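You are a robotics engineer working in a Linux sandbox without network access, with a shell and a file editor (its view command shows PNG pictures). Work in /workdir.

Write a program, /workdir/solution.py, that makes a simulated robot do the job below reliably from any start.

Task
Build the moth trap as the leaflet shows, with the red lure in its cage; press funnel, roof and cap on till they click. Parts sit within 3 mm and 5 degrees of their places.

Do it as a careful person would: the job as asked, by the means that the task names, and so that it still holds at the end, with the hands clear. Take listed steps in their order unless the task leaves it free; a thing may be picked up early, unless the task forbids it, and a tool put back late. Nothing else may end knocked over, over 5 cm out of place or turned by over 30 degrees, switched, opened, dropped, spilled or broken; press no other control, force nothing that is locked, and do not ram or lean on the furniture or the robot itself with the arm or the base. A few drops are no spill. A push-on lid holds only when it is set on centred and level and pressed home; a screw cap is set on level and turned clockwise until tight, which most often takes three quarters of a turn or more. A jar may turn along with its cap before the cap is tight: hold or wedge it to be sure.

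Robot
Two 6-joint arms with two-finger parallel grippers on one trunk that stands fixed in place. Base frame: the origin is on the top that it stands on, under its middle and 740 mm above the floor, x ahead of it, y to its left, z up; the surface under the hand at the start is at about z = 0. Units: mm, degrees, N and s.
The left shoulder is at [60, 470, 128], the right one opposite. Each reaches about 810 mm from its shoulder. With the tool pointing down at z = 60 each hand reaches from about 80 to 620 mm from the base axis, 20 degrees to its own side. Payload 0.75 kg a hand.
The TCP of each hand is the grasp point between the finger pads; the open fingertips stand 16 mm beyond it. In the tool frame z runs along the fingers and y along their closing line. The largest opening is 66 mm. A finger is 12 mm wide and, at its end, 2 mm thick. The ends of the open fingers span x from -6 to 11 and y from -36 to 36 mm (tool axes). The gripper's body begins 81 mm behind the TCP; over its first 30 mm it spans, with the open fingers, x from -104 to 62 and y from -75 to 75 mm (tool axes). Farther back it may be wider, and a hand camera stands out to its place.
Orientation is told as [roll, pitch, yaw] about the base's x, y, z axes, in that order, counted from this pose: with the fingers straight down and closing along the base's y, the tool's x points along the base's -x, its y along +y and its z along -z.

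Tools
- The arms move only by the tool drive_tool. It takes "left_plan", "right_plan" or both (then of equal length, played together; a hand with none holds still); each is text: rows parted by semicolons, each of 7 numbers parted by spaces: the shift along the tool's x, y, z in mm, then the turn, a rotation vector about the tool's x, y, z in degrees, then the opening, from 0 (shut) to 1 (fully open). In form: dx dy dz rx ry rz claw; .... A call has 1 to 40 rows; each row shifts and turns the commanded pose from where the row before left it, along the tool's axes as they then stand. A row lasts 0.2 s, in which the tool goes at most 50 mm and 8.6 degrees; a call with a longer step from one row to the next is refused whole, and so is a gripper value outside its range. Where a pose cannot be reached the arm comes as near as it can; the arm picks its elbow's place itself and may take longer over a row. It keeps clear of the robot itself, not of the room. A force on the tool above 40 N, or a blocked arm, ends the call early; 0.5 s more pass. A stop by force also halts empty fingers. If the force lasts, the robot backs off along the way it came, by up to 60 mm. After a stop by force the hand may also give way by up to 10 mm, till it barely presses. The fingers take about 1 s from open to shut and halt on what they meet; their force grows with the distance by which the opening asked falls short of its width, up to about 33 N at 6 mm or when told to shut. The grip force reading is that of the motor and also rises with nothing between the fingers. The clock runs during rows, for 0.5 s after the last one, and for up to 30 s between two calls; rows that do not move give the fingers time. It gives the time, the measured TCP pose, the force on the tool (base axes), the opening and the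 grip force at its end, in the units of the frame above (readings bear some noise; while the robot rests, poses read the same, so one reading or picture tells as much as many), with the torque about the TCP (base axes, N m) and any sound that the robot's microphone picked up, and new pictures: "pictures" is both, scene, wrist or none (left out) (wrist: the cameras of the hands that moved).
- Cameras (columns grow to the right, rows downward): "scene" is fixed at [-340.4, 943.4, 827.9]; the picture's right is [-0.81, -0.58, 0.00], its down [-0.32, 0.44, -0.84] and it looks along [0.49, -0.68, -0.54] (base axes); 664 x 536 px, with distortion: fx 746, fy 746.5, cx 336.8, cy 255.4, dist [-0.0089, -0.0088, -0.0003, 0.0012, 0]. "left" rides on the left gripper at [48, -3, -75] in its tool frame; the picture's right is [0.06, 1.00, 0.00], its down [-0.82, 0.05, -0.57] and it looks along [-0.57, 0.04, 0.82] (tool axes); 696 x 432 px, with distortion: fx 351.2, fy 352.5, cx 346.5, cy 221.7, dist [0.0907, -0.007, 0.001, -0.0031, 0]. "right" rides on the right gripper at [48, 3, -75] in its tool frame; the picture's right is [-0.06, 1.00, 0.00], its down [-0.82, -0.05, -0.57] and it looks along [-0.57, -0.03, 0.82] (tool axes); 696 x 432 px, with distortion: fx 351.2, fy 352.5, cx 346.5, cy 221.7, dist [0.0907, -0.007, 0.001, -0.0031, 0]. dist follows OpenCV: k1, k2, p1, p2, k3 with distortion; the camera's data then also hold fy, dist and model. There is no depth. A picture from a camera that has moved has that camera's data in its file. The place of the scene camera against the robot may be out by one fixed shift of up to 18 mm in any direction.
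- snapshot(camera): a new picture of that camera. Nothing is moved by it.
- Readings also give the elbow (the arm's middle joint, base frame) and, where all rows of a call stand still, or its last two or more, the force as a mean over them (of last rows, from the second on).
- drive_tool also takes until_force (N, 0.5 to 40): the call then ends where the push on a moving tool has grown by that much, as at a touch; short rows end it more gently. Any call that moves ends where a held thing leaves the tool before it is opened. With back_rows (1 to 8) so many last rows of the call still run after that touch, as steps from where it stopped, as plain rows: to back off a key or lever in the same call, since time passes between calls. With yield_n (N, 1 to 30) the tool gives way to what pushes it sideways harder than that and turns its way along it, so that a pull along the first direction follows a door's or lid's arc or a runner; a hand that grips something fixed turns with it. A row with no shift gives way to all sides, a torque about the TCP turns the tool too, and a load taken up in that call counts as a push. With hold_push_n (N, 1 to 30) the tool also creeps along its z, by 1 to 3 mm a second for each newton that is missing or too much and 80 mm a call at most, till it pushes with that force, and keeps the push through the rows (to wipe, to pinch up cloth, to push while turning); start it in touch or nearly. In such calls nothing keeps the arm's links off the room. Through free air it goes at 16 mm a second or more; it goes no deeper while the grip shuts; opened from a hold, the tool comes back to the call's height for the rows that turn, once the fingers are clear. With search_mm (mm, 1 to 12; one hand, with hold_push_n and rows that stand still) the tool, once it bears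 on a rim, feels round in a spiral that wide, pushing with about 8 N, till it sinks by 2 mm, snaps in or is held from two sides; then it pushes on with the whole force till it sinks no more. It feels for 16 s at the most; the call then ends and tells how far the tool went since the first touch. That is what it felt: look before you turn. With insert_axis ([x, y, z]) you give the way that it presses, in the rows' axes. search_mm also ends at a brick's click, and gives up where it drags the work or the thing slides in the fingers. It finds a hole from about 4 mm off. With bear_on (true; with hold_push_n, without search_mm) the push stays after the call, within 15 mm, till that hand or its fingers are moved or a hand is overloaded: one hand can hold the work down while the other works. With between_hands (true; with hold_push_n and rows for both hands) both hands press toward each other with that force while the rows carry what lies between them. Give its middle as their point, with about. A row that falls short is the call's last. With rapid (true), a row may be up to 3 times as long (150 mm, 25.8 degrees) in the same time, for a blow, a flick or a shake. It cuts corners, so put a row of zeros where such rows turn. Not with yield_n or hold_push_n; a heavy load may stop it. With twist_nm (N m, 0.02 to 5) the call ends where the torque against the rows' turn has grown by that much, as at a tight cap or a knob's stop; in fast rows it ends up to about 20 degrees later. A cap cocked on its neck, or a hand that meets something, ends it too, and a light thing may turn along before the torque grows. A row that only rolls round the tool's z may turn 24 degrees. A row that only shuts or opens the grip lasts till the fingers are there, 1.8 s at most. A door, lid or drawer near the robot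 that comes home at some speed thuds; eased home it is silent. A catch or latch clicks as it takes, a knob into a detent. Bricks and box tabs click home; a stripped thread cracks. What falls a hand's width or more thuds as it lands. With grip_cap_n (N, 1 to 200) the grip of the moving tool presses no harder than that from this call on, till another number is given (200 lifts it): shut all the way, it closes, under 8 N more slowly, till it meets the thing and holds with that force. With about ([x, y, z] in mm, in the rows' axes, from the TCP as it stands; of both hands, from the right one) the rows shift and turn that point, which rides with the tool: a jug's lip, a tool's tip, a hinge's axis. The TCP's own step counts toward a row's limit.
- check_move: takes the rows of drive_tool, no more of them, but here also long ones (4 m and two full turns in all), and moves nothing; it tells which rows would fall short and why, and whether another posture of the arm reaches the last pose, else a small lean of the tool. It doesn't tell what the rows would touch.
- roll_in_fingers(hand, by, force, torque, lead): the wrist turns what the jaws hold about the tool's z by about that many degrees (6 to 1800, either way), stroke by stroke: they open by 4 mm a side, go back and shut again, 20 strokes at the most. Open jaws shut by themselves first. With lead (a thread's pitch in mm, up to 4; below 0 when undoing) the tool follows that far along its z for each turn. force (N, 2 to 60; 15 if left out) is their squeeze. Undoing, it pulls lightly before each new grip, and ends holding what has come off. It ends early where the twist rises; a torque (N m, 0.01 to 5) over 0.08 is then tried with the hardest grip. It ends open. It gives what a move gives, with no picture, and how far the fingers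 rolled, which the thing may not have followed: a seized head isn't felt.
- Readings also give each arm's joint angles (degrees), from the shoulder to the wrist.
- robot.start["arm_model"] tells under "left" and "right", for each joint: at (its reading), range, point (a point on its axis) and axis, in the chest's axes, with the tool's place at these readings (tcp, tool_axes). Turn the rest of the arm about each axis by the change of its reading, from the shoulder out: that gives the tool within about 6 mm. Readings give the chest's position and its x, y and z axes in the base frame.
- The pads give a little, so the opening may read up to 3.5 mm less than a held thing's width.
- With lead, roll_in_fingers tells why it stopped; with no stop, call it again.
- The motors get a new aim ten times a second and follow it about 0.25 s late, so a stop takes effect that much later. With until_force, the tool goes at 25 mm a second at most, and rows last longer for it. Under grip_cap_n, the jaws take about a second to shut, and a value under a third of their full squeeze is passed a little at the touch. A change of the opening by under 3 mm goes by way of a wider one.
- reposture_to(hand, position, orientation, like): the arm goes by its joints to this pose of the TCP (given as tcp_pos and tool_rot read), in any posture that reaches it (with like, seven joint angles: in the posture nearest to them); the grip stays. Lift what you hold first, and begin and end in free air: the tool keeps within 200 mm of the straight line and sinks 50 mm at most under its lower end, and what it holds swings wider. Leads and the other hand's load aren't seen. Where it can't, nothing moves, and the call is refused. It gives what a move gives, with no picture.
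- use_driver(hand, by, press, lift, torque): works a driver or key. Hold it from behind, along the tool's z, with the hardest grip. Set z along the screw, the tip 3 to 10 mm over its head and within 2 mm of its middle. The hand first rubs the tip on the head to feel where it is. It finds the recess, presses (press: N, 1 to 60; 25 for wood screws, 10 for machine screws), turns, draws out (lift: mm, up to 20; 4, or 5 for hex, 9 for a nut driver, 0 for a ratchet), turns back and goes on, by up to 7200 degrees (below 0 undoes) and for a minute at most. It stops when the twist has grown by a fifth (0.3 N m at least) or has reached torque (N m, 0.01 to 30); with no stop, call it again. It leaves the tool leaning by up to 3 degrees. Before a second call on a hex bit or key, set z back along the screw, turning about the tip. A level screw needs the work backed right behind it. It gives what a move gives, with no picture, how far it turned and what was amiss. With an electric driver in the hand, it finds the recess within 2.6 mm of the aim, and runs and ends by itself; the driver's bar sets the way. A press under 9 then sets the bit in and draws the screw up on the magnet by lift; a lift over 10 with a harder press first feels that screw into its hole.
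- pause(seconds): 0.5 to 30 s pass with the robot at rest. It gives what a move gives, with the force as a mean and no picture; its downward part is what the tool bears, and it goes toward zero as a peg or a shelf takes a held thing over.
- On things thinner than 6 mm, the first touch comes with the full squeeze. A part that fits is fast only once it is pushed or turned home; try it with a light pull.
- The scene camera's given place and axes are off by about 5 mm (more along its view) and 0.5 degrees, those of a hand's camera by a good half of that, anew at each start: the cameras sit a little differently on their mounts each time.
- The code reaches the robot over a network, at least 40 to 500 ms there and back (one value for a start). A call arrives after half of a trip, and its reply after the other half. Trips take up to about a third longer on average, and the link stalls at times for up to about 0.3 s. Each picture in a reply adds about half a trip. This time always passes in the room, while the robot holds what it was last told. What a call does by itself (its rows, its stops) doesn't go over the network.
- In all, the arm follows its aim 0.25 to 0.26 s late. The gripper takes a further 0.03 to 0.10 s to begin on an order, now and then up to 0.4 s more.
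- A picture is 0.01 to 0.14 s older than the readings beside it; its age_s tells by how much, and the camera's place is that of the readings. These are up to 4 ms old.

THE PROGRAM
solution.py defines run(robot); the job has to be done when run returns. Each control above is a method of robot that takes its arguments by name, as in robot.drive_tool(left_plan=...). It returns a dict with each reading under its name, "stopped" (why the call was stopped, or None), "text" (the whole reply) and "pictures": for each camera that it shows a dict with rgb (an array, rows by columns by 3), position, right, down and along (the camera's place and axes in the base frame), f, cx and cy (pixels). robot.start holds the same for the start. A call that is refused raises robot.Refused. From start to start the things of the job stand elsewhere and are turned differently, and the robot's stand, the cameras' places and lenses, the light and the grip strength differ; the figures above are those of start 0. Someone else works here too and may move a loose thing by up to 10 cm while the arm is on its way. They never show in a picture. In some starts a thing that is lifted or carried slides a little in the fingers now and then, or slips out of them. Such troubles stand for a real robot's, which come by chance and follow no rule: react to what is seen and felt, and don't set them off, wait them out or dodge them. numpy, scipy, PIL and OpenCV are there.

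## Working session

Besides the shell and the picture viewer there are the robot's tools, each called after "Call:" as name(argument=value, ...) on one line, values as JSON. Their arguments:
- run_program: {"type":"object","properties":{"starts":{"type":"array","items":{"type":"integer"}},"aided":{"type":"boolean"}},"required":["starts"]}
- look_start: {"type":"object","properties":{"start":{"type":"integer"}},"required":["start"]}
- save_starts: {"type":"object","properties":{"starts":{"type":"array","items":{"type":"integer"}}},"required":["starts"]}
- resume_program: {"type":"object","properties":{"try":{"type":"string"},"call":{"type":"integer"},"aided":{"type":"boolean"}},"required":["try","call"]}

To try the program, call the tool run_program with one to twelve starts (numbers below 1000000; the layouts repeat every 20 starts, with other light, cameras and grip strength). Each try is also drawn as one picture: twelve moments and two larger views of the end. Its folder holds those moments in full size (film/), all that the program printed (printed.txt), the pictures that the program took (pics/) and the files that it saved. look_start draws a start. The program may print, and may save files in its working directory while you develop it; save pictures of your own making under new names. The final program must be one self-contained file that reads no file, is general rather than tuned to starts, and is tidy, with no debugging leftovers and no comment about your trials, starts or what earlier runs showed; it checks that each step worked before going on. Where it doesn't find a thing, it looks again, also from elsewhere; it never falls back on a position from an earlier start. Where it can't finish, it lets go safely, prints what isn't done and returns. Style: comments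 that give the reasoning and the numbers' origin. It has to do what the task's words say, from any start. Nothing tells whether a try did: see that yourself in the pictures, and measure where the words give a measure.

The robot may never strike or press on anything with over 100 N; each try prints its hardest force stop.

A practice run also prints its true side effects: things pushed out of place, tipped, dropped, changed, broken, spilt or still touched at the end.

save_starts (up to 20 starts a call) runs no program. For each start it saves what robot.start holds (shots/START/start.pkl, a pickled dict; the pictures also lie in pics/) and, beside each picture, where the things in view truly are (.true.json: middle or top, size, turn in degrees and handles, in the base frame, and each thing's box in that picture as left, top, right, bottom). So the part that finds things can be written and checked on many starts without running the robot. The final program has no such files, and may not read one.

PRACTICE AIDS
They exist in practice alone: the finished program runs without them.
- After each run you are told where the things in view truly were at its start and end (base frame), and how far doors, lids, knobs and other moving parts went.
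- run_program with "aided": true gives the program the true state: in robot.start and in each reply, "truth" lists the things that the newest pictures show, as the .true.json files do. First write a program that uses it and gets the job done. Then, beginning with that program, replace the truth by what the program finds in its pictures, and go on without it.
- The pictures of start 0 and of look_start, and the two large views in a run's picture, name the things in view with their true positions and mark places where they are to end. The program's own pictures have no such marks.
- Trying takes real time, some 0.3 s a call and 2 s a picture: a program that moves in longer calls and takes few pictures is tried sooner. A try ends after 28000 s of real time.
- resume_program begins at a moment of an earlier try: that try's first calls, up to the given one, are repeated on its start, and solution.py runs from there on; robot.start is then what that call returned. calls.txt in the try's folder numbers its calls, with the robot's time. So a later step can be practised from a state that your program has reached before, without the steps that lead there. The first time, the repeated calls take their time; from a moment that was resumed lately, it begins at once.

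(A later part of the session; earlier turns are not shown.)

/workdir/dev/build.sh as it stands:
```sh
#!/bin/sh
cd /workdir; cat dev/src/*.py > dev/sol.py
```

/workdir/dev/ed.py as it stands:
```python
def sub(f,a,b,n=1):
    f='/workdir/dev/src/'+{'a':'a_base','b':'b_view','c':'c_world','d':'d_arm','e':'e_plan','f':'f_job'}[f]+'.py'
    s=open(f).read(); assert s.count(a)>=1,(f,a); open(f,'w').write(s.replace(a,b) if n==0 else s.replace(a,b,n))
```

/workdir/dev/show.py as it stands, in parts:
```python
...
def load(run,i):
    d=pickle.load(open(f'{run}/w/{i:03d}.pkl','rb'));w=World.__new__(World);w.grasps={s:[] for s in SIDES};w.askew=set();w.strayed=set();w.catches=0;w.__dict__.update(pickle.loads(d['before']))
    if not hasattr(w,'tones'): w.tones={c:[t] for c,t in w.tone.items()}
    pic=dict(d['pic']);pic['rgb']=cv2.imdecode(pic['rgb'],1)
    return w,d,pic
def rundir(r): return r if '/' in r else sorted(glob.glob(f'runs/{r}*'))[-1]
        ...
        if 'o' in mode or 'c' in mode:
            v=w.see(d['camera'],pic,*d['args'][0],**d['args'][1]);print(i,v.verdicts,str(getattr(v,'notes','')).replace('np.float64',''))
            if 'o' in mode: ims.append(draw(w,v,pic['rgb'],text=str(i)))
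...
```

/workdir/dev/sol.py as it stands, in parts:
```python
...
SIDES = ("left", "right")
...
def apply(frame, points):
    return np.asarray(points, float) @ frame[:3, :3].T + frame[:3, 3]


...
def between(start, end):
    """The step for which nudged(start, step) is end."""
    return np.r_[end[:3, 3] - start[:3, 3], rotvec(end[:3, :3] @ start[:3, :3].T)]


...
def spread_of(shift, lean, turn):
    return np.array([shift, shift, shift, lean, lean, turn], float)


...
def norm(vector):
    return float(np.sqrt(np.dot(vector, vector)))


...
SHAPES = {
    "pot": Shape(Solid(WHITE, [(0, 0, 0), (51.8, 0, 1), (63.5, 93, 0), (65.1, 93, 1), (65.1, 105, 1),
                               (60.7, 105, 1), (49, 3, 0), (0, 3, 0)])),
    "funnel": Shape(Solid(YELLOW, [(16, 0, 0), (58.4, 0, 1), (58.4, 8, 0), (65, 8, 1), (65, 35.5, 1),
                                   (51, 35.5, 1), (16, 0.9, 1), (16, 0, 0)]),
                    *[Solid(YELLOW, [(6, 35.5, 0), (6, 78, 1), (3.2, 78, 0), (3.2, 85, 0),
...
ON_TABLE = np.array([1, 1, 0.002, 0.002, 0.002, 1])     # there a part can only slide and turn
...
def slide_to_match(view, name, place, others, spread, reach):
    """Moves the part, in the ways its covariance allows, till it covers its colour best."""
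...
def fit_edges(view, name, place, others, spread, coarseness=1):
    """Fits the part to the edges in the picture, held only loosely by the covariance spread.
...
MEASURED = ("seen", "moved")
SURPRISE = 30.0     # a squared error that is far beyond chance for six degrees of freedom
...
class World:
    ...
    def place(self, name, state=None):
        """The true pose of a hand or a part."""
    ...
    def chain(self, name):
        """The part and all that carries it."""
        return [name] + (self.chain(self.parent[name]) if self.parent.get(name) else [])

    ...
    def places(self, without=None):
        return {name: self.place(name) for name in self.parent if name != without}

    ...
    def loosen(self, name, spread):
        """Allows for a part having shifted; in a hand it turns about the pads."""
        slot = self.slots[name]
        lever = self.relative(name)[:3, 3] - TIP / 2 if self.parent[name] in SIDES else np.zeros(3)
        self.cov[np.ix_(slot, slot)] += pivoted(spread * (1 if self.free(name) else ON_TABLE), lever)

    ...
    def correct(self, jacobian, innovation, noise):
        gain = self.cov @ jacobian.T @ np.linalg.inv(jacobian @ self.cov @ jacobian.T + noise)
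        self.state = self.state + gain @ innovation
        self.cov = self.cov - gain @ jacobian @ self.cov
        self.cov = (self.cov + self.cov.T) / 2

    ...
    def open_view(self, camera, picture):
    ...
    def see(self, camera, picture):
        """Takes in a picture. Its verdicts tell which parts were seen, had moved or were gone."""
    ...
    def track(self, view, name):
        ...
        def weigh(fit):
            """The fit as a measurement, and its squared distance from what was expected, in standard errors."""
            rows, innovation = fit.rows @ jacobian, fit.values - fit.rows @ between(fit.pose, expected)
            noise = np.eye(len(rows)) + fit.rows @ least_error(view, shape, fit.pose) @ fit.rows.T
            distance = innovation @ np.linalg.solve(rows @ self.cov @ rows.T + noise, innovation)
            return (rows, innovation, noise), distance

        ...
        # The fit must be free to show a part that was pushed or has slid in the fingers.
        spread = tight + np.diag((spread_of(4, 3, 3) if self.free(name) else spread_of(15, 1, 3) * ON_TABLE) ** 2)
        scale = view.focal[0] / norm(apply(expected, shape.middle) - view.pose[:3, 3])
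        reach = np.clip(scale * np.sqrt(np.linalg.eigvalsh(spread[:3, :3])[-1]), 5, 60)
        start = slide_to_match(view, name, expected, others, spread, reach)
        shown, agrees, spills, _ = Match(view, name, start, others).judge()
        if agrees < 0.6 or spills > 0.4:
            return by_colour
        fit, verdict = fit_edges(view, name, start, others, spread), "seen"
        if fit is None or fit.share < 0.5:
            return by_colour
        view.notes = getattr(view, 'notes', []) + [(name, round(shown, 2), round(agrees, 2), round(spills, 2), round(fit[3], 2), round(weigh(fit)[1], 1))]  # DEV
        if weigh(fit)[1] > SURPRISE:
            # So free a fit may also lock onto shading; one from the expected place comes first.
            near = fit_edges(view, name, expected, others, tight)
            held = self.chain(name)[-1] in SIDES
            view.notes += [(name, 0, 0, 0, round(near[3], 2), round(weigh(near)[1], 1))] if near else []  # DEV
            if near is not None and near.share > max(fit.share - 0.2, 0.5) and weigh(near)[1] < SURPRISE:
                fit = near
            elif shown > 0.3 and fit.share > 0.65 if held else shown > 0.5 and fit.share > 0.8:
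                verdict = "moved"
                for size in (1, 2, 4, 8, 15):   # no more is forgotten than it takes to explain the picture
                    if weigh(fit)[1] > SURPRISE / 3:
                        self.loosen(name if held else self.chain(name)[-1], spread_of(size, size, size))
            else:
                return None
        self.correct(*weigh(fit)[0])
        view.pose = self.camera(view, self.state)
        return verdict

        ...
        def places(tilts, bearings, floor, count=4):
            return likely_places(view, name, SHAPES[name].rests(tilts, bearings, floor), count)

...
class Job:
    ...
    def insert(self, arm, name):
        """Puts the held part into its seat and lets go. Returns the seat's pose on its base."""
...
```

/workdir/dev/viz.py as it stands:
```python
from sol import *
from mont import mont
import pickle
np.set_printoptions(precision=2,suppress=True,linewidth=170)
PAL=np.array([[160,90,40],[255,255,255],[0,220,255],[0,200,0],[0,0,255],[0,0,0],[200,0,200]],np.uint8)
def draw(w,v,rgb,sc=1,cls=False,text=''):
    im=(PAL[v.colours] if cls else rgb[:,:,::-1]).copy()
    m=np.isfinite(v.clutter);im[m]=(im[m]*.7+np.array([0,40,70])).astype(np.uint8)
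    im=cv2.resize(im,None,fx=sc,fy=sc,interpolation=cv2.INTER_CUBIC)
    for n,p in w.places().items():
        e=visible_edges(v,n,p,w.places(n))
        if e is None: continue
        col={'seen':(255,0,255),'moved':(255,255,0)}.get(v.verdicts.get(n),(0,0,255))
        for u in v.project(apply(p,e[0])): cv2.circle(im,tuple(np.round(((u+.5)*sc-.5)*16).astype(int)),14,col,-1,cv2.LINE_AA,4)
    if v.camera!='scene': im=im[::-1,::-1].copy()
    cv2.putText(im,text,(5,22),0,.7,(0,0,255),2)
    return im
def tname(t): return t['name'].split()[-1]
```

```bash
cd /workdir; sed -n '12,135p' runs/051_start79/log.txt | cut -c1-150
```

```text
  #11 c19 t51 scene funnel:s(-0,0,-0) roof:s(-4,-3,-0) cap:s(-4,-1,-0) cage:s(-3,-1,-1) lure:s(-3,-1,-0)
STEP funnel
   plan funnel (0.3, 'left', 20, 0, 66.0)
  #12 c21 t78 left funnel:m(-1,0,-0)
  #13 c24 t84 left funnel:s(-1,0,-0)
   plan funnel (0.3, 'left', 20, 0, 66.0)
  #14 c26 t87 left funnel:s(-1,-0,-0)
   settle 0 [ 0.1  0.3  1.9 -0.2 -0.6  0. ] 1.4
  #15 c28 t90 left funnel:s(-1,0,-0)
   settle 0 [ 0.2  0.7  0.8  0.3 -0.1 -0.2] 1.1
  #16 c30 t93 left funnel:s(-1,-0,-0)
   settle 0 [ 0.4  0.1  0.9  0.3 -0.1 -0.2] 1.1
   grip True [-0.4 -0.1 -0.9 -0.3  0.1  0.2] 1.1
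  #17 c35 t100 left funnel:s(-0,-1,1)
  #18 c37 t106 left funnel:s(-1,-0,1)
  #19 c39 t114 right pot:s(-2,-1,-0) funnel:s(-2,-0,1)
  #20 c41 t123 right pot:s(-2,-1,-0) funnel:s(-3,-1,0)
   doubt 0.4 [  -5.   -49.2   69.6 -100.1 -129.1   17.9]
   settle 0 [-0.7 -0.   0.2 -0.2 -0.  -0.2] 0.0
  #21 c43 t126 left funnel:s(-2,-0,0)
  #22 c44 t126 right pot:s(-2,-0,-0) funnel:s(-2,-1,1)
   doubt 0.56 [  -5.   -49.2   69.6 -100.2 -128.9   17.9]
   aim 0 0.4 -4.5
   dip 5.5 5.1 [ 1.  -1.8] 0.0 
   press 0 [ 0.5 -0.6  1.6 -0.  -0.1  0. ] [3.6, -2.6, 1.3] 
  ! c47 t133 None snap left [336.8, 162.7, 161.4] 10.6
   press 1 [ 0.2  0.4  0.7 -0.1 -0.3 -0.1] [1.8, -1.8, -0.7] snap
  #23 c52 t140 right pot:s(2,-0,-0) funnel:s(-3,-0,0)
   seated seen [-4.9 -1.2  0.4 -0.   0.1  2.3]
  #24 c53 t140 left funnel:s(-2,-1,-0) cage:s(-3,-1,-1) lure:s(-2,-0,-0)
   seated seen [-4.2 -1.   0.   0.1  0.3  1.8]
  #25 c55 t147 right funnel:s(-3,-1,0)
   seated seen [-5.3 -1.3  0.5 -0.3  0.1  2.2]
  #26 c57 t153 right funnel:s(-2,-0,-0)
   seated seen [-5.  -0.7 -0.  -0.3  0.1  2.2]
  #27 c59 t160 right funnel:s(-2,-1,-0)
   seated seen [-4.9 -1.7  0.2 -0.3  0.   2.3]
  #28 c60 t160 right funnel:s(-3,-1,-0)
Trouble: the funnel is not in its seat.
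STEP funnel
  #29 c64 t195 left funnel:s(-2,-1,0) roof:s(-4,-3,-0) cap:s(-4,-2,-0) cage:s(-3,-1,-1)
   plan funnel (0.4, 'left', 20, 0, 66.0)
  #30 c66 t199 left funnel:s(-2,-1,1) roof:s(-4,-3,-0) cap:s(-4,-2,-0) cage:s(-3,-1,-1) lure:s(-3,-1,-0)
   settle 0 [ 0.  -0.3  2.5 -0.2 -0.   0.1] 0.4
  #31 c68 t202 left funnel:s(-2,-1,1) roof:s(-4,-3,-0) cage:s(-3,-1,-1) lure:s(-3,-1,-0)
   settle 0 [-0.3  0.8  0.3 -0.4  0.1  0.1] 1.7
  #32 c70 t206 left funnel:s(-2,-1,1) roof:s(-4,-3,-0) cage:s(-3,-1,-1) lure:s(-3,-1,-0)
   settle 0 [ 0.1 -0.2  0.5 -0.   0.2  0. ] 1.0
   grip True [-0.1  0.2 -0.5  0.  -0.2 -0. ] 1.0
  #33 c75 t214 left funnel:s(-3,-1,0) roof:s(-4,-3,-0) cap:s(-4,-2,-0) cage:s(-3,-1,-1)
  #34 c77 t217 left funnel:s(-3,-0,1) roof:s(-4,-3,-0) cap:s(-4,-2,-0) cage:s(-3,-1,-1) lure:s(-3,-1,-0)
  #35 c79 t225 right pot:t(1,-0,-36) funnel:s(-2,-1,1)
  #36 c82 t237 right pot:t(1,1,-36) funnel:s(-2,-1,1)
  #37 c84 t243 right pot:t(1,1,-35) funnel:s(-2,-1,0)
  #38 c86 t253 right pot:t(1,1,-35) funnel:s(-2,-1,1)
  #39 c87 t253 scene roof:s(-4,-3,-0) cap:s(-4,-2,-0)
   doubt 1.73 [  -3.5   49.    69.9 -131.9 -100.2   23.5]
   again [ 0.4  0.4 -0.3 -0.2 -0.4 -0. ]
  #40 c90 t269 scene roof:s(-4,-3,-0) cap:s(-4,-2,-0) cage:s(-3,-1,-1) lure:s(-3,-1,-0)
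  #41 c92 t277 right pot:g(88,-234,-176)
  #42 c94 t281 right pot:g(88,-234,-176) cap:s(-4,-2,-0) cage:s(-3,-1,-1) lure:s(-3,-1,-0)
  #43 c96 t286 right pot:g(89,-234,-175) roof:s(-4,-3,-0) cap:s(-4,-2,-0) cage:s(-3,-1,-1) lure:s(-3,-1,-0)
  #44 c98 t290 right pot:g(89,-234,-175) roof:s(-4,-2,-0) cap:s(-3,-2,-0) cage:s(-3,-1,-1) lure:s(-2,-1,-0)
  #45 c100 t295 right pot:g(89,-234,-175) cage:s(-3,-1,-1)
  #46 c102 t303 right roof:s(-4,-2,-0)
  #47 c104 t309 right pot:g(89,-234,-175) roof:s(-4,-2,-0) cap:s(-3,-2,-0) cage:s(-3,-1,-1) lure:s(-2,-1,-0)
  #48 c106 t316 right
  #49 c108 t324 right
  #50 c111 t336 right roof:s(-4,-2,-0)
  #51 c113 t345 right
  #52 c115 t351 right cap:s(-3,-2,-0) cage:s(-3,-1,-1) lure:s(-2,-1,-0)
  #53 c118 t363 right roof:s(-4,-2,-0) cap:s(-3,-2,-0)
  #54 c121 t381 right cap:s(-3,-2,-0)
  #55 c124 t397 right roof:s(-3,-2,-0)
  #56 c126 t403 right
  #57 c129 t419 right
  #58 c131 t428 right pot:g(90,-235,-175)
  #59 c133 t433 right pot:g(90,-236,-175) cage:s(-3,-1,-1) lure:s(-2,-1,-0)
  #60 c135 t436 right pot:g(90,-236,-175) cap:s(-3,-2,-0) cage:s(-3,-1,-1) lure:s(-2,-1,-0)
  #61 c137 t440 right pot:g(91,-236,-175) cap:s(-3,-2,-0) cage:s(-3,-1,-1) lure:s(-2,-1,-0)
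  #62 c139 t445 right pot:g(91,-236,-175) roof:s(-3,-2,-0) lure:t(-2,-1,-0)
  #63 c141 t450 right cap:s(-3,-2,-0) cage:s(-3,-1,-1) lure:s(-2,-1,-0)
  #64 c143 t456 right
  #65 c145 t462 right pot:g(91,-236,-175) cap:s(-3,-2,-0) cage:s(-3,-1,-1) lure:s(-2,-1,-0)
  #66 c147 t466 right pot:g(91,-236,-175) cap:s(-3,-2,-0) cage:s(-3,-1,-1) lure:s(-2,-1,-0)
  #67 c149 t475 right roof:s(-3,-2,-0)
  #68 c151 t479 right roof:s(-3,-2,-0)
  #69 c153 t489 right pot:g(91,-236,-175) cap:s(-3,-2,-0) cage:s(-3,-1,-1) lure:s(-2,-1,-0)
  #70 c155 t494 right roof:s(-3,-2,-0)
  #71 c157 t501 right
  #72 c160 t516 right roof:s(-3,-2,-0)
  #73 c163 t533 right roof:s(-3,-2,-0)
  #74 c166 t549 right
  #75 c169 t568 right
  #76 c172 t582 right cap:s(-3,-2,-0)
  #77 c174 t592 right
  #78 c176 t599 right
  #79 c179 t615 right pot:g(92,-237,-174) funnel:s(-0,1,4)
  #80 c181 t619 right pot:g(92,-237,-174) cap:s(-3,-2,-0) cage:s(-3,-1,-1) lure:s(-2,-1,-0)
  #81 c183 t623 right pot:g(92,-237,-174) cap:s(-3,-2,-0) cage:s(-3,-1,-1) lure:s(-2,-1,-0)
  #82 c185 t628 right pot:g(92,-237,-174) cap:s(-3,-2,-0) lure:s(-2,-1,-0)
  #83 c187 t634 right pot:g(92,-237,-174) cage:s(-3,-1,-1)
  #84 c189 t639 right cap:s(-3,-2,-0) cage:s(-3,-1,-1) lure:s(-2,-1,-0)
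  #85 c191 t643 right pot:g(92,-237,-174) roof:s(-3,-2,-0) cap:s(-3,-2,-0) cage:s(-3,-1,-1) lure:s(-2,-1,-0)
  #86 c193 t650 right
  #87 c195 t658 right pot:g(92,-237,-174) roof:s(-3,-2,-0) cap:s(-3,-2,-0) cage:s(-3,-1,-1) lure:s(-2,-1,-0)
  #88 c197 t667 right
  #89 c199 t676 right roof:s(-3,-2,-0) cap:t(-3,-2,-0)
  #90 c201 t686 right
  #91 c204 t697 right pot:g(92,-238,-174) roof:s(-3,-2,-0) lure:s(-2,-1,-0)
  #92 c206 t703 right roof:s(-3,-2,-0) cap:s(-3,-2,-0)
  #93 c209 t719 right cap:s(-3,-2,-0)
  #94 c211 t726 right
  #95 c214 t740 right roof:s(-3,-3,-0) cap:s(-3,-2,-0)
  #96 c216 t748 right roof:s(-3,-2,-0)
  #97 c218 t755 right roof:s(-3,-2,-0)
  #98 c220 t761 right roof:s(-3,-2,-0) lure:s(-2,-1,-0)
  #99 c222 t766 right pot:g(93,-238,-174) roof:s(-3,-2,-0) lure:s(-2,-1,-0)
  #100 c226 t792 right
  #101 c231 t822 right roof:s(-3,-2,-0)
Giving up: the pot is nowhere to be seen.
  #102 c232 t822 left funnel:m(-1,1,1) cap:s(-3,-2,-0)
! c235 t848 stopped in row 20 (left hand): the force on the tool passed its limit at 47 N (the readings are from after the stop) None left [104.6, 206
Trouble: the left arm was stopped (stopped in row 20 (left hand): the force on the tool passed its limit at 47 N (the readings are from after the stop
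```

View /workdir/runs/051_start79/film.png

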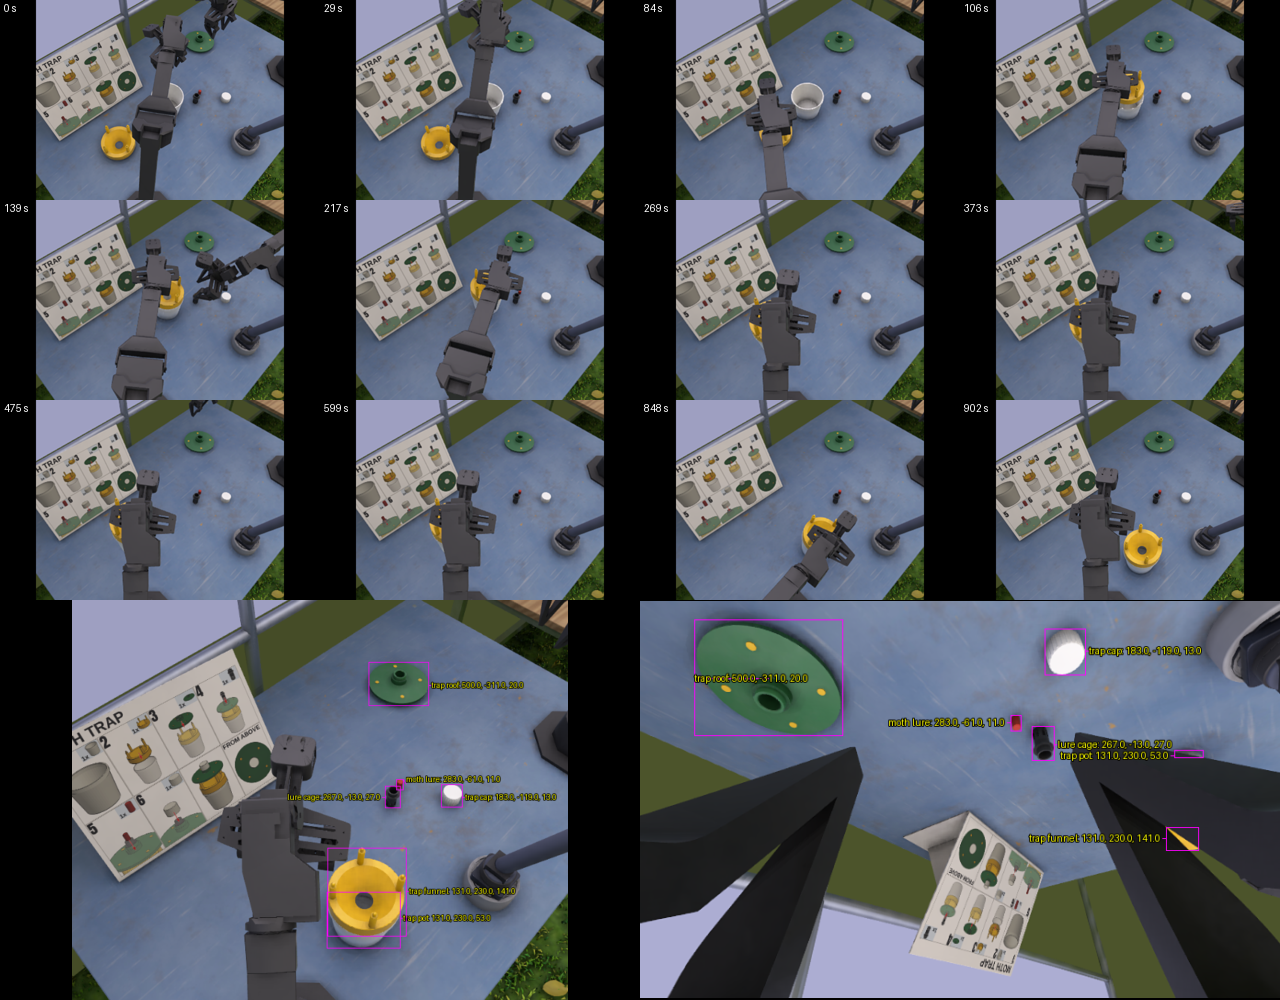

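```bash
cd /workdir; export OMP_NUM_THREADS=1; python dev/show.py runs/051_start79 "[22,23,25]" 2 0.9 ro | cut -c1-400; echo; grep -n "STEP cap" runs/051_start72/log.txt | head -1; awk '/STEP cap/{f=1} f' runs/051_start72/log.txt | cut -c1-120 | head -130
```

```text
22 {'pot': 'seen', 'funnel': 'seen', 'roof': 'hidden', 'cap': 'hidden', 'cage': 'hidden', 'lure': 'hidden'} [('pot', (0.36), (1.0), (0.02), (0.72), (4.5)), ('funnel', (0.95), (1.0), (0.04), (0.85), (1.3))]
23 {'pot': 'seen', 'funnel': 'seen', 'roof': 'hidden', 'cap': 'hidden', 'cage': 'hidden', 'lure': 'hidden'} [('pot', (0.23), (1.0), (0.14), (0.52), (22.0)), ('funnel', (0.99), (0.98), (0.07), (0.83), (9.3))]
25 {'pot': 'hidden', 'funnel': 'seen', 'roof': 'hidden', 'cap': 'hidden', 'cage': 'hidden', 'lure': 'hidden'} [('funnel', (0.75), (0.98), (0.05), (0.93), (0.5))]

125:STEP cap
STEP cap
   plan cap (0.2, 'left', 20, 0, 66.0)
  #63 c191 t410 left cap:s(4,2,-0)
   settle 2 [ 0.7 -1.4  1.  -0.2 -0.2 -0. ] -0.3
  #64 c195 t414 left cap:s(4,2,-0)
   settle 0 [-1.1  0.1  0.7 -0.3  0.1 -0.3] 2.3
  #65 c197 t417 left cap:s(4,2,-0)
   settle 1 [-0.9 -0.2 -0.1  0.1  0.1  0.1] -1.4
   grip True [ 0.9  0.2  0.1 -0.1 -0.1 -0.1] -1.4
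  #66 c203 t425 left cap:s(4,2,-1)
  #67 c205 t435 left roof:s(3,4,-0) cage:s(3,4,-1)
  #68 c207 t442 right funnel:s(3,4,-0) roof:s(3,4,-0) cap:s(4,4,-0) cage:s(3,4,-1)
  #69 c208 t442 scene pot:s(3,5,-0) funnel:s(3,4,-0) roof:s(3,4,-0)
   doubt 1.49 [   9.7   -0.3   22.6  -98.5 -129.6   18.1]
   settle 1 [-0.1  2.  -1.9  0.2  0.1  0.4] -1.7
  #70 c211 t447 left roof:s(3,4,-0)
  #71 c212 t447 right funnel:s(3,5,-0) roof:s(3,5,-0) cap:s(3,5,-0)
  #72 c214 t451 right pot:s(3,5,-0) funnel:s(3,5,-0) roof:s(3,5,-0) cap:s(3,4,0)
  #73 c215 t451 scene pot:s(3,5,-0) funnel:s(3,5,-0) roof:s(3,4,-0)
   doubt 1.51 [   9.8   -0.3   22.2  -98.3 -129.4   18.5]
The cap did not go in.
  #74 c218 t456 left roof:s(3,4,-0) cage:s(3,4,-1)
  #75 c219 t456 right pot:s(2,5,-0) funnel:s(2,5,-0) roof:s(2,4,-0) cap:s(2,4,0) cage:s(2,4,-1)
  #76 c221 t460 right funnel:s(2,5,-0) roof:s(2,5,-0) cap:s(2,4,0) cage:s(2,4,-1)
  #77 c222 t460 scene pot:s(3,5,-0) funnel:s(3,5,-0) roof:s(3,4,-0)
   doubt 1.96 [   9.9   -0.5   22.1  -98.8 -130.1   18.7]
   again [ 0.2  0.5 -0.1 -0.5  0.7  0.2]
  #78 c224 t464 left roof:s(3,4,-0) cage:s(3,4,-1)
  #79 c225 t464 right funnel:s(3,4,-0) roof:s(2,4,-0) cap:s(3,4,-1) cage:s(3,4,-1)
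  #80 c227 t468 right funnel:s(3,4,-0) roof:s(2,4,-0) cap:s(3,4,0) cage:s(3,4,-1)
  #81 c228 t468 scene pot:s(3,5,-0) funnel:s(3,4,-0) roof:s(3,4,-0)
   doubt 2.22 [   9.1   -0.9   22.1  -99.  -130.3   18.7]
   again [-0.4  0.3 -0.3 -0.1  0.4 -0.1]
  #82 c230 t472 left roof:s(2,5,-0) cage:s(2,5,-1)
  #83 c231 t472 right funnel:s(3,5,-0) roof:s(3,5,-0) cap:s(3,4,0) cage:s(3,4,-1)
  #84 c233 t476 right funnel:s(3,5,-0) roof:s(3,5,-0) cap:s(3,4,0) cage:s(3,4,-1)
  #85 c234 t476 scene pot:s(3,5,-0) funnel:s(3,5,-0) roof:s(3,5,-0)
   doubt 2.39 [   9.4   -1.    21.7  -99.  -130.7   19.7]
   again [ 0.4  0.7 -0.4 -0.8  0.   0.1]
  #86 c236 t480 left roof:s(3,5,-0) cage:s(3,4,-1)
  #87 c237 t480 right funnel:s(3,5,-0) roof:s(3,5,-0) cap:s(3,3,0) cage:s(3,4,-1)
  #88 c239 t484 right pot:s(3,5,-0) funnel:s(3,5,-0) roof:s(3,5,-0) cap:s(3,3,0) cage:s(3,4,-1)
  #89 c240 t484 scene pot:s(3,5,-0) funnel:s(3,5,-0) roof:s(3,5,-0)
   doubt 2.51 [   9.5   -1.4   21.7  -99.1 -130.8   19.4]
   again [ 0.5  0.3 -0.   0.1  0.2 -0.3]
Trouble: the cap could not be lined up with its seat.
  #90 c241 t484 left roof:s(3,5,-0) cage:s(3,4,-1)
  #91 c244 t501 left cap:s(3,3,0)
   settle 1 [-0.5  0.6 -0.4  0.2  0.1  0.2] -1.3
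   put 3 [-0.1 -0.4 -0.9  0.4  0.4 -0.4] 8.8
  #92 c252 t513 left cap:s(4,2,-0)
STEP cap
   plan cap (0.2, 'left', 20, 0, 66.0)
  #93 c255 t522 left cap:s(4,2,-0)
   settle 3 [-0.2 -1.1 -0.2  0.   0.1  0.1] -1.1
  #94 c260 t528 left cap:s(4,2,-0)
   settle 0 [-0.6 -1.1  0.1 -0.  -0.1 -0.4] 1.8
  #95 c262 t530 left cap:s(4,2,-0)
   settle 0 [ 0.2 -0.2  1.3 -0.1 -0.1 -0.1] 1.5
   grip True [-0.2  0.2 -1.3  0.1  0.1  0.1] 1.5
  #96 c267 t537 left cap:s(4,3,-0)
  #97 c269 t546 left roof:s(3,4,-0) cage:s(3,4,-1)
  #98 c271 t552 right pot:s(3,5,-0) funnel:s(3,4,-0) roof:s(3,4,-0) cap:s(4,4,-0) cage:s(3,4,-1)
  #99 c272 t552 scene pot:s(3,5,-0) funnel:s(3,4,-0) roof:s(3,4,-0)
   doubt 1.48 [   8.5   -0.2   21.3 -100.8 -129.2   20.3]
   settle 0 [ 0.5  0.7 -0.1  0.2 -0.1  0.4] 1.9
  #100 c274 t557 left roof:s(3,4,-0)
  #101 c275 t557 right funnel:s(3,4,-0) roof:s(3,4,-0) cap:s(3,3,0)
  #102 c277 t561 right pot:s(3,5,-0) funnel:s(3,4,-0) roof:s(3,4,-0) cap:s(3,4,-0)
  #103 c278 t561 scene pot:s(3,5,-0) funnel:s(3,4,-0) roof:s(3,4,-0)
   doubt 1.5 [   8.5   -0.3   21.4 -100.9 -129.4   19.8]
   aim 4 0.47 -3.7
   dip 5.5 5.3 [ 2.1 -0. ] 0.6 
   press 0 [-0.4  0.4  1.2  0.4 -0.3 -0.2] [2.9, -0.4, 1.3] 
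   press 1 [-0.5  0.2  1.   0.4 -0.4 -0.2] [2.4, -0.4, 2.7] 
   press 2 [-1.   0.2  1.1  0.4 -0.6 -0.2] [2.9, -0.6, 2.7] 
   press 3 [-1.1  0.1  1.1  0.4 -0.6 -0.3] [1.9, -1.3, 4.3] 
   press 4 [-0.9 -0.1  0.9  0.4 -0.7 -0.3] [2.8, -0.7, 7.3] 
   press 5 [-1.1  0.   0.6  0.4 -0.6 -0.4] [0.0, -1.2, 5.2] 
   press 6 [-1.1 -0.1  0.6  0.4 -0.6 -0.4] [0.7, -0.3, 8.1] 
  ! c291 t579 None snap left [367.0, 394.6, 229.8] 40.6
   press 7 [-0.5  0.2 -0.6  0.5 -0.4 -0.5] [-0.2, 0.1, 9.0] snap
  #104 c296 t586 right pot:s(3,5,-0) funnel:s(3,4,-0) roof:s(3,4,-0) cap:s(3,4,-0)
   seated seen [ 0.1  0.   0.1  0.3 -0.4  0. ]
The trap is built.
  leaflet [609.7 371.2   0. ] -87.33333333333333
  end: 105 pictures, 754 s real, 101 s cpu
```

View /workdir/dev/v/a.png

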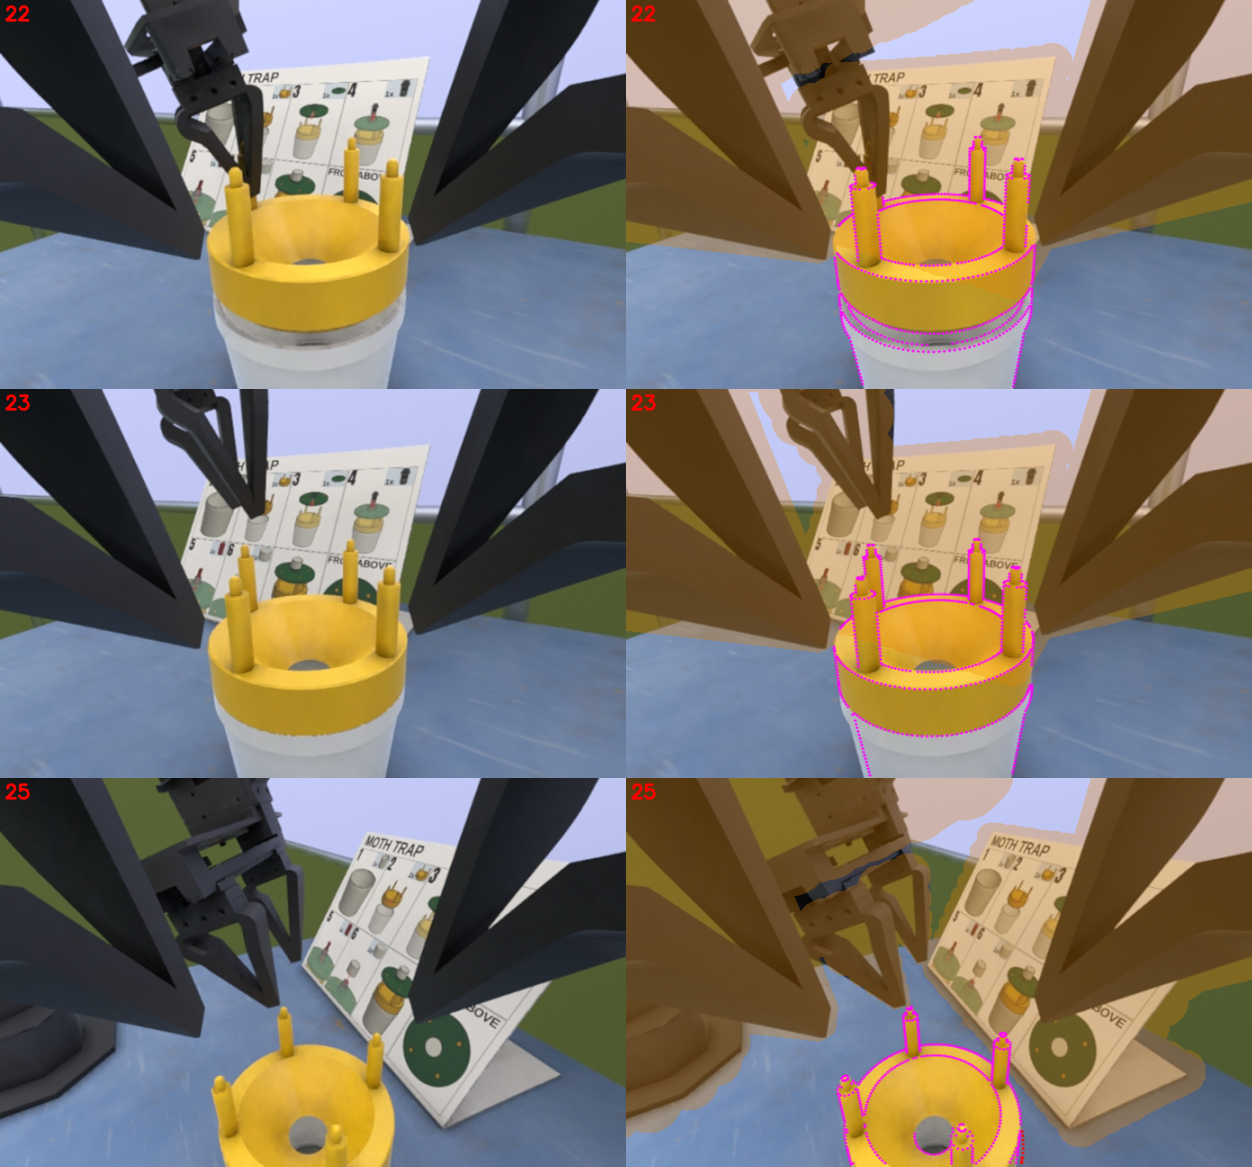

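```bash
cd /workdir; export OMP_NUM_THREADS=1; python - <<'EOF'
import sys;sys.path.insert(0,'dev')
from show import *
w,d,pic=load('runs/051_start79',23)
v=w.open_view(d['camera'],pic)
e=w.place('pot');o=w.places('pot')
for nm,sp in (('tight',np.diag((spread_of(4,1,3)*ON_TABLE)**2)+.09*np.eye(6)),('free',np.diag((spread_of(15,1,3)*ON_TABLE)**2)+.09*np.eye(6))):
    f=fit_edges(v,'pot',e,o,sp);print(nm,f.share,f.support,between(e,f.pose))
s=slide_to_match(v,'pot',e,o,sp,20);print('slide',between(e,s))
a=draw(w,v,pic['rgb'],cls=True,text='23');b=draw(w,v,pic['rgb'],text='23')
cv2.imwrite('dev/v/a.png',cv2.resize(np.hstack([a[280:,200:500],b[280:,200:500]]),None,fx=2,fy=2,interpolation=0))
EOF
```

```text
tight 0.981818181818182 53 [ 0.45 -0.07  0.06 -0.09 -0.06  2.07]
free 1.0 55 [ 0.48 -0.07  0.05 -0.1  -0.08  1.86]
slide [ 7.35  6.18  0.   -0.    0.   -0.02]Traceback (most recent call last):
  File "<stdin>", line 9, in <module>
  File "/workdir/dev/viz.py", line 13, in draw
    col={'seen':(255,0,255),'moved':(255,255,0)}.get(v.verdicts.get(n),(0,0,255))
                                                     ^^^^^^^^^^
AttributeError: 'View' object has no attribute 'verdicts'
```

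View /workdir/dev/v/a.png

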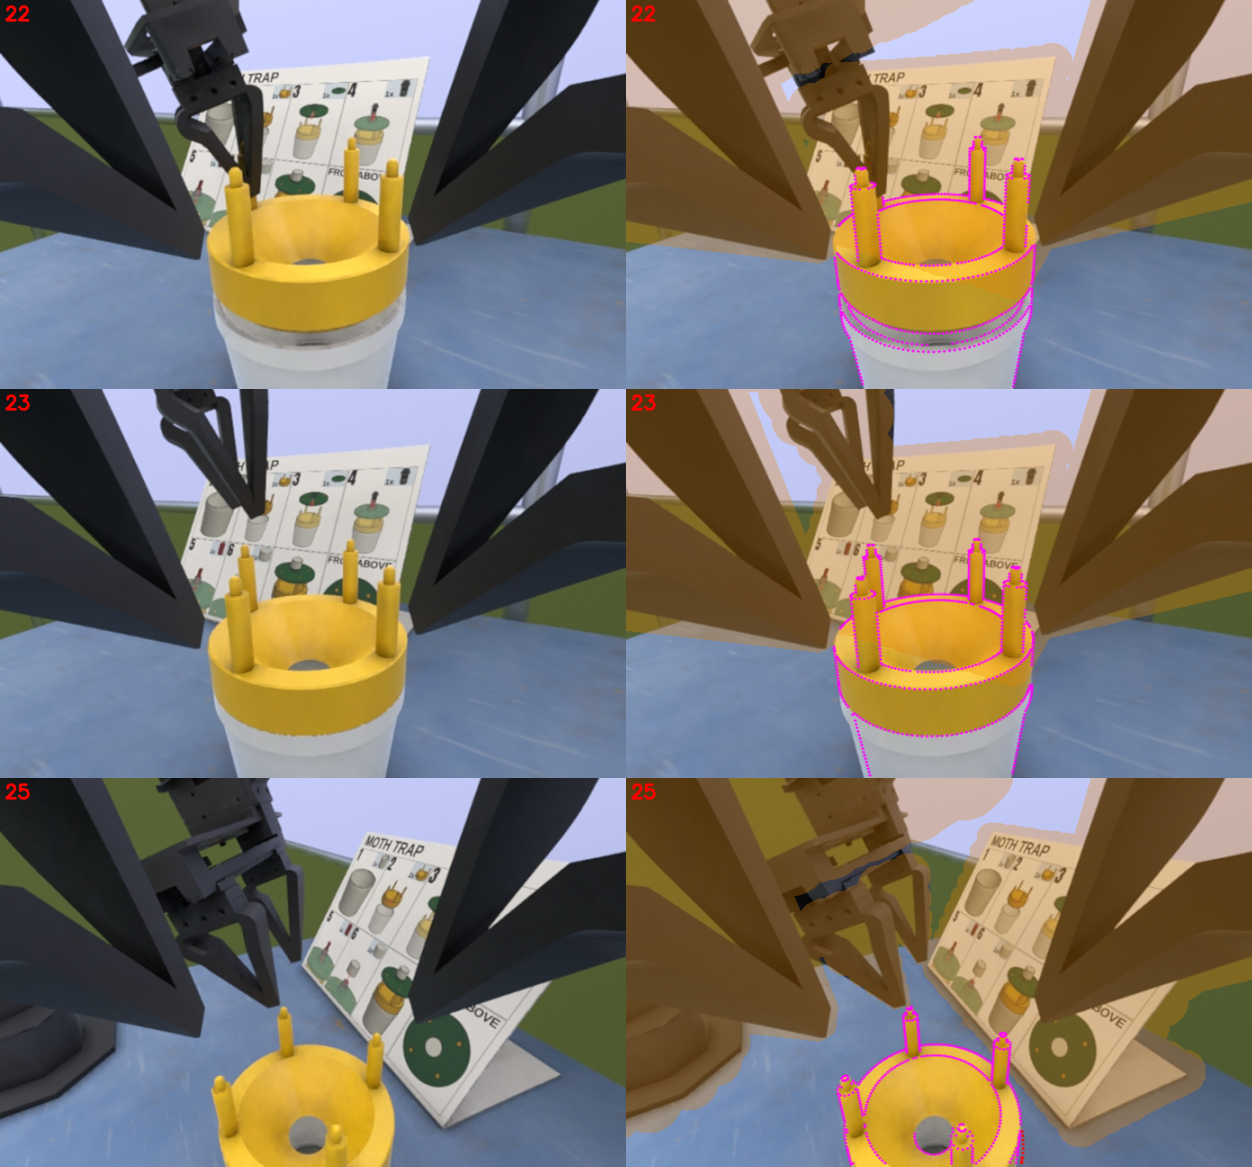

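```bash
cd /workdir/dev; cp sol.py sol_old.py; python - <<'EOF'
from ed import sub
s=open('src/c_world.py').read()
a=s.index('        fit, verdict = fit_edges(view, name, start, others, spread), "seen"')
b=s.index('        self.correct(*weigh(fit)[0])')
new='''        fit, verdict = fit_edges(view, name, start, others, spread), "seen"
        share, surprising = (fit.share, weigh(fit)[1] > SURPRISE) if fit else (0, False)
        view.notes = getattr(view, 'notes', []) + [(name, round(shown, 2), round(agrees, 2), round(spills, 2), round(share, 2), fit and round(weigh(fit)[1], 1))]  # DEV
        if surprising or share < 0.8:
            # So free a fit may also lock onto shading; one from the expected place comes first.
            near = fit_edges(view, name, expected, others, tight)
            view.notes += [(name, 'near', round(near[3], 2), round(weigh(near)[1], 1))] if near else []  # DEV
            needed = max(share - 0.2, 0.5) if surprising and share > 0.5 else max(share, 0.7)
            if near and near.share > needed and weigh(near)[1] < SURPRISE:
                fit, share, surprising = near, near.share, False
        if share < 0.5:
            return by_colour
        if surprising:
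            held = self.chain(name)[-1] in SIDES
            if not (shown > 0.3 and share > 0.65 if held else shown > 0.5 and share > 0.8):
                return None
            verdict = "moved"
            for size in (1, 2, 4, 8, 15):   # no more is forgotten than it takes to explain the picture
                if weigh(fit)[1] > SURPRISE / 3:
                    self.loosen(name if held else self.chain(name)[-1], spread_of(size, size, size))
'''
open('src/c_world.py','w').write(s[:a]+new+s[b:])
EOF
sh build.sh; cat > t41.py <<'EOF'
# old against new perception on recorded pictures
from show import *
import sol_old,glob
for run in sys.argv[1:]:
  run=rundir(run)
  for f in sorted(glob.glob(run+'/w/*.pkl')):
    i=int(f[-7:-4]);w,d,pic=load(run,i)
    prior={n:apply(w.place(n),SHAPES[n].middle) for n in w.parent}
    o=sol_old.World.__new__(sol_old.World);o.__dict__.update(pickle.loads(pickle.dumps(w.__dict__)))
    v=w.see(d['camera'],pic)
    if not any(n[1]=='near' for n in getattr(v,'notes',[])): continue
    vo=o.see(d['camera'],pic)
    for n in w.parent:
        if n not in o.parent: print(run[5:],i,n,'new only');continue
        a,b=(apply(x.place(n),SHAPES[n].middle) for x in (o,w))
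        if (v.verdicts.get(n)!=vo.verdicts.get(n) or norm(a-b)>.7 and v.verdicts.get(n) in MEASURED) and n in d['truth']:
            t=np.array(d['truth'][n]['centre'])
            print(run[5:],i,d['camera'],n,vo.verdicts.get(n),v.verdicts.get(n),'prior',(prior.get(n,t)-t).round(1),'old',(a-t).round(1),'new',(b-t).round(1),[x[-2] for x in v.notes if x[0]==n],flush=True)
EOF
cd ..; export OMP_NUM_THREADS=1; time timeout 560 python dev/t41.py 051_start79 051_start72 051_start80 051_start77 051_start81 | sed 's/np.float64//g' | cut -c1-170
```

```text
051_start79 23 right pot seen seen prior [-2.9 -0.4 -0.5] old [ 2.3 -0.2 -0.5] new [-2.6 -0.4 -0.5] [(0.52), (0.93)]
051_start79 62 right lure there seen prior [-2.3 -1.  -0.4] old [-2.3 -1.  -0.4] new [-2.3 -1.  -0.4] [0, (1.0)]
051_start79 89 right cap there seen prior [-3.2 -1.9 -0.2] old [-3.2 -1.9 -0.2] new [-3.2 -1.9 -0.2] [0, (0.77)]
051_start72 0 scene pot moved moved prior [0. 0. 0.] old [ 5.7  1.1 -0.5] new [ 4.9  1.8 -0.5] [(0.65), (0.89)]
051_start72 0 scene funnel moved moved prior [0. 0. 0.] old [ 4.9 -0.4 -0.2] new [ 4.1  0.7 -0.2] [(0.97)]
051_start72 0 scene roof moved moved prior [0. 0. 0.] old [ 6.3 -0.4  0. ] new [4.9 0.1 0. ] [(0.93)]
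051_start72 0 scene cap moved moved prior [0. 0. 0.] old [ 5.2  0.6 -0.3] new [ 4.2  1.5 -0.3] [(0.99)]
051_start72 0 scene cage moved moved prior [0. 0. 0.] old [ 5.5 -0.3 -0.5] new [ 4.5  0.6 -0.5] [(0.94)]
051_start72 0 scene lure moved moved prior [0. 0. 0.] old [ 6.5 -0.5 -0.4] new [ 5.4  0.3 -0.4] [(1.0)]
051_start80 3 right pot seen seen prior [ 7.6 -2.5 -0.5] old [ 6.5 -1.8 -0.5] new [ 6.4 -2.8 -0.5] [(0.71), (0.72)]
051_start80 3 right roof hidden seen prior [ 7.6 -2.2 -0. ] old [ 5.9 -1.7 -0. ] new [ 5.8 -2.9 -0. ] [(1.0)]
051_start80 3 right cap seen seen prior [ 7.6 -1.5 -0.3] old [ 6.6 -1.  -0.3] new [ 6.4 -2.1 -0.3] [(0.84)]
051_start80 3 right cage moved moved prior [0. 0. 0.] old [ 6.2 -2.  -0.5] new [ 6.6 -3.1 -0.5] [(1.0)]
051_start80 60 left roof there seen prior [ 3.7 -4.2  0.1] old [ 3.7 -4.2  0.1] new [ 3.5 -3.6  0.1] [(0.25), (0.88)]
051_start80 64 left roof None seen prior [ 4.1 -3.7  0.2] old [ 4.1 -3.7  0.2] new [ 3.9 -3.3  0.2] [(0.46), (0.97)]
051_start77 39 right pot there moved prior [ 7.5 -1.9 -0.4] old [ 7.8 -2.4 -0.4] new [ 4.9  1.7 -0.5] [(0.24), (0.76)]
051_start77 43 right roof seen seen prior [ 7.7 -1.2  0.1] old [ 8.3 -0.5  0.1] new [ 7.7 -1.   0.1] [(0.71), (0.81)]
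051_start81 24 left cage None seen prior [-5.   2.  -0.5] old [-5.1  2.1 -0.5] new [-5.   1.9 -0.5] [0, (0.95)]
051_start81 25 left cage None seen prior [-5.1  2.1 -0.5] old [-5.2  2.2 -0.5] new [-5.2  2.1 -0.5] [0, (0.94)]
051_start81 26 left cage None seen prior [-5.2  2.2 -0.5] old [-5.1  2.2 -0.5] new [-5.   2.2 -0.5] [0, (0.92)]
051_start81 31 right pot None seen prior [-3.8  1.  -0.5] old [-3.9  1.  -0.5] new [-3.8  0.4 -0.5] [0, (0.71)]
051_start81 31 right funnel moved None prior [ 0.4 -1.9 14.5] old [-3.1 -0.2  2.1] new [ 0.6 -2.  14.5] [(0.59), (0.23)]
051_start81 51 left funnel None seen prior [-4.   0.9 -0.1] old [-4.   1.  -0.1] new [-4.   1.  -0.2] [0, (0.96)]
real	7m8.803s
user	7m6.276s
sys	0m0.901s
```

```bash
cd /workdir; export OMP_NUM_THREADS=1; python dev/show.py runs/051_start77 "[39]" 2 0.9 ro | cut -c1-500; cp dev/v/a.png dev/v/b.png; python dev/show.py runs/051_start81 "[31]" 2 0.9 ro | cut -c1-500; python -c "
import cv2,numpy as np
cv2.imwrite('dev/v/a.png',np.vstack([cv2.imread('dev/v/b.png'),cv2.imread('dev/v/a.png')]))"; grep -B3 -A12 "#31 " runs/051_start81/log.txt | cut -c1-130
```

```text
39 {'pot': 'moved', 'funnel': None, 'roof': 'hidden', 'cap': 'seen', 'cage': 'seen', 'lure': 'hidden'} [('funnel', (0.14), (0.92), (0.0), 0, None), ('cap', (0.35), (1.0), (0.0), (0.98), (3.0)), ('cage', (1.0), (0.94), (0.04), (0.72), (1.6)), ('cage', 'near', (0.71), (1.3)), ('pot', (0.89), (1.0), (0.38), (0.24), (7.1)), ('pot', 'near', (0.76), (1.4))]
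31 {'pot': 'seen', 'funnel': None, 'roof': 'hidden', 'cap': 'seen', 'cage': 'hidden', 'lure': 'seen'} [('pot', (0.59), (0.69), (0.06), 0, None), ('pot', 'near', (0.71), (4.4)), ('funnel', (0.94), (0.94), (0.05), (0.59), (47.5)), ('funnel', 'near', (0.23), (3.0)), ('cap', (1.0), (0.99), (0.02), (0.96), (3.7)), ('lure', (1.0), (0.99), (0.0), (1.0), (1.0))]
   grip True [-0.1 -0.8  0.3  0.1  0.   0.3] 0.0
  #29 c76 t150 left funnel:s(-5,2,1)
  #30 c78 t157 left
  #31 c80 t162 right funnel:m(-3,-0,2) cap:s(-3,2,-0) lure:s(-3,2,-0)
  #32 c82 t172 right pot:s(-3,1,-0) funnel:s(-4,1,2) roof:s(-4,0,-0) cage:s(-5,2,-1)
  #33 c84 t177 right pot:s(-4,1,-0) funnel:s(-4,1,1) cap:s(-3,2,-0)
   doubt 0.47 [  22.2  -57.6   73.2  -73.8 -135.6   18.4]
   settle 0 [ 0.3 -0.9  2.4 -1.   0.1  0.2] -0.7
  #34 c86 t180 left funnel:s(-3,1,1)
  #35 c87 t180 right pot:s(-3,1,-0) funnel:s(-4,1,1) cap:s(-3,2,-0)
  #36 c89 t185 right pot:s(-4,1,-0) funnel:s(-3,1,1) cap:s(-3,2,-0) lure:s(-4,2,-0)
   doubt 0.44 [  22.9  -55.9   74.3  -73.8 -135.6   18.3]
   settle 0 [ 0.  -0.3  1.9 -0.4  0.2  0.2] -1.8
   aim 10 0.72 -4.1
   dip 5.5 4.6 [ 1.5 -0.8] -0.5 
  ! c101 t198 None snap left [243.2, 34.4, 179.3] 10.7
```

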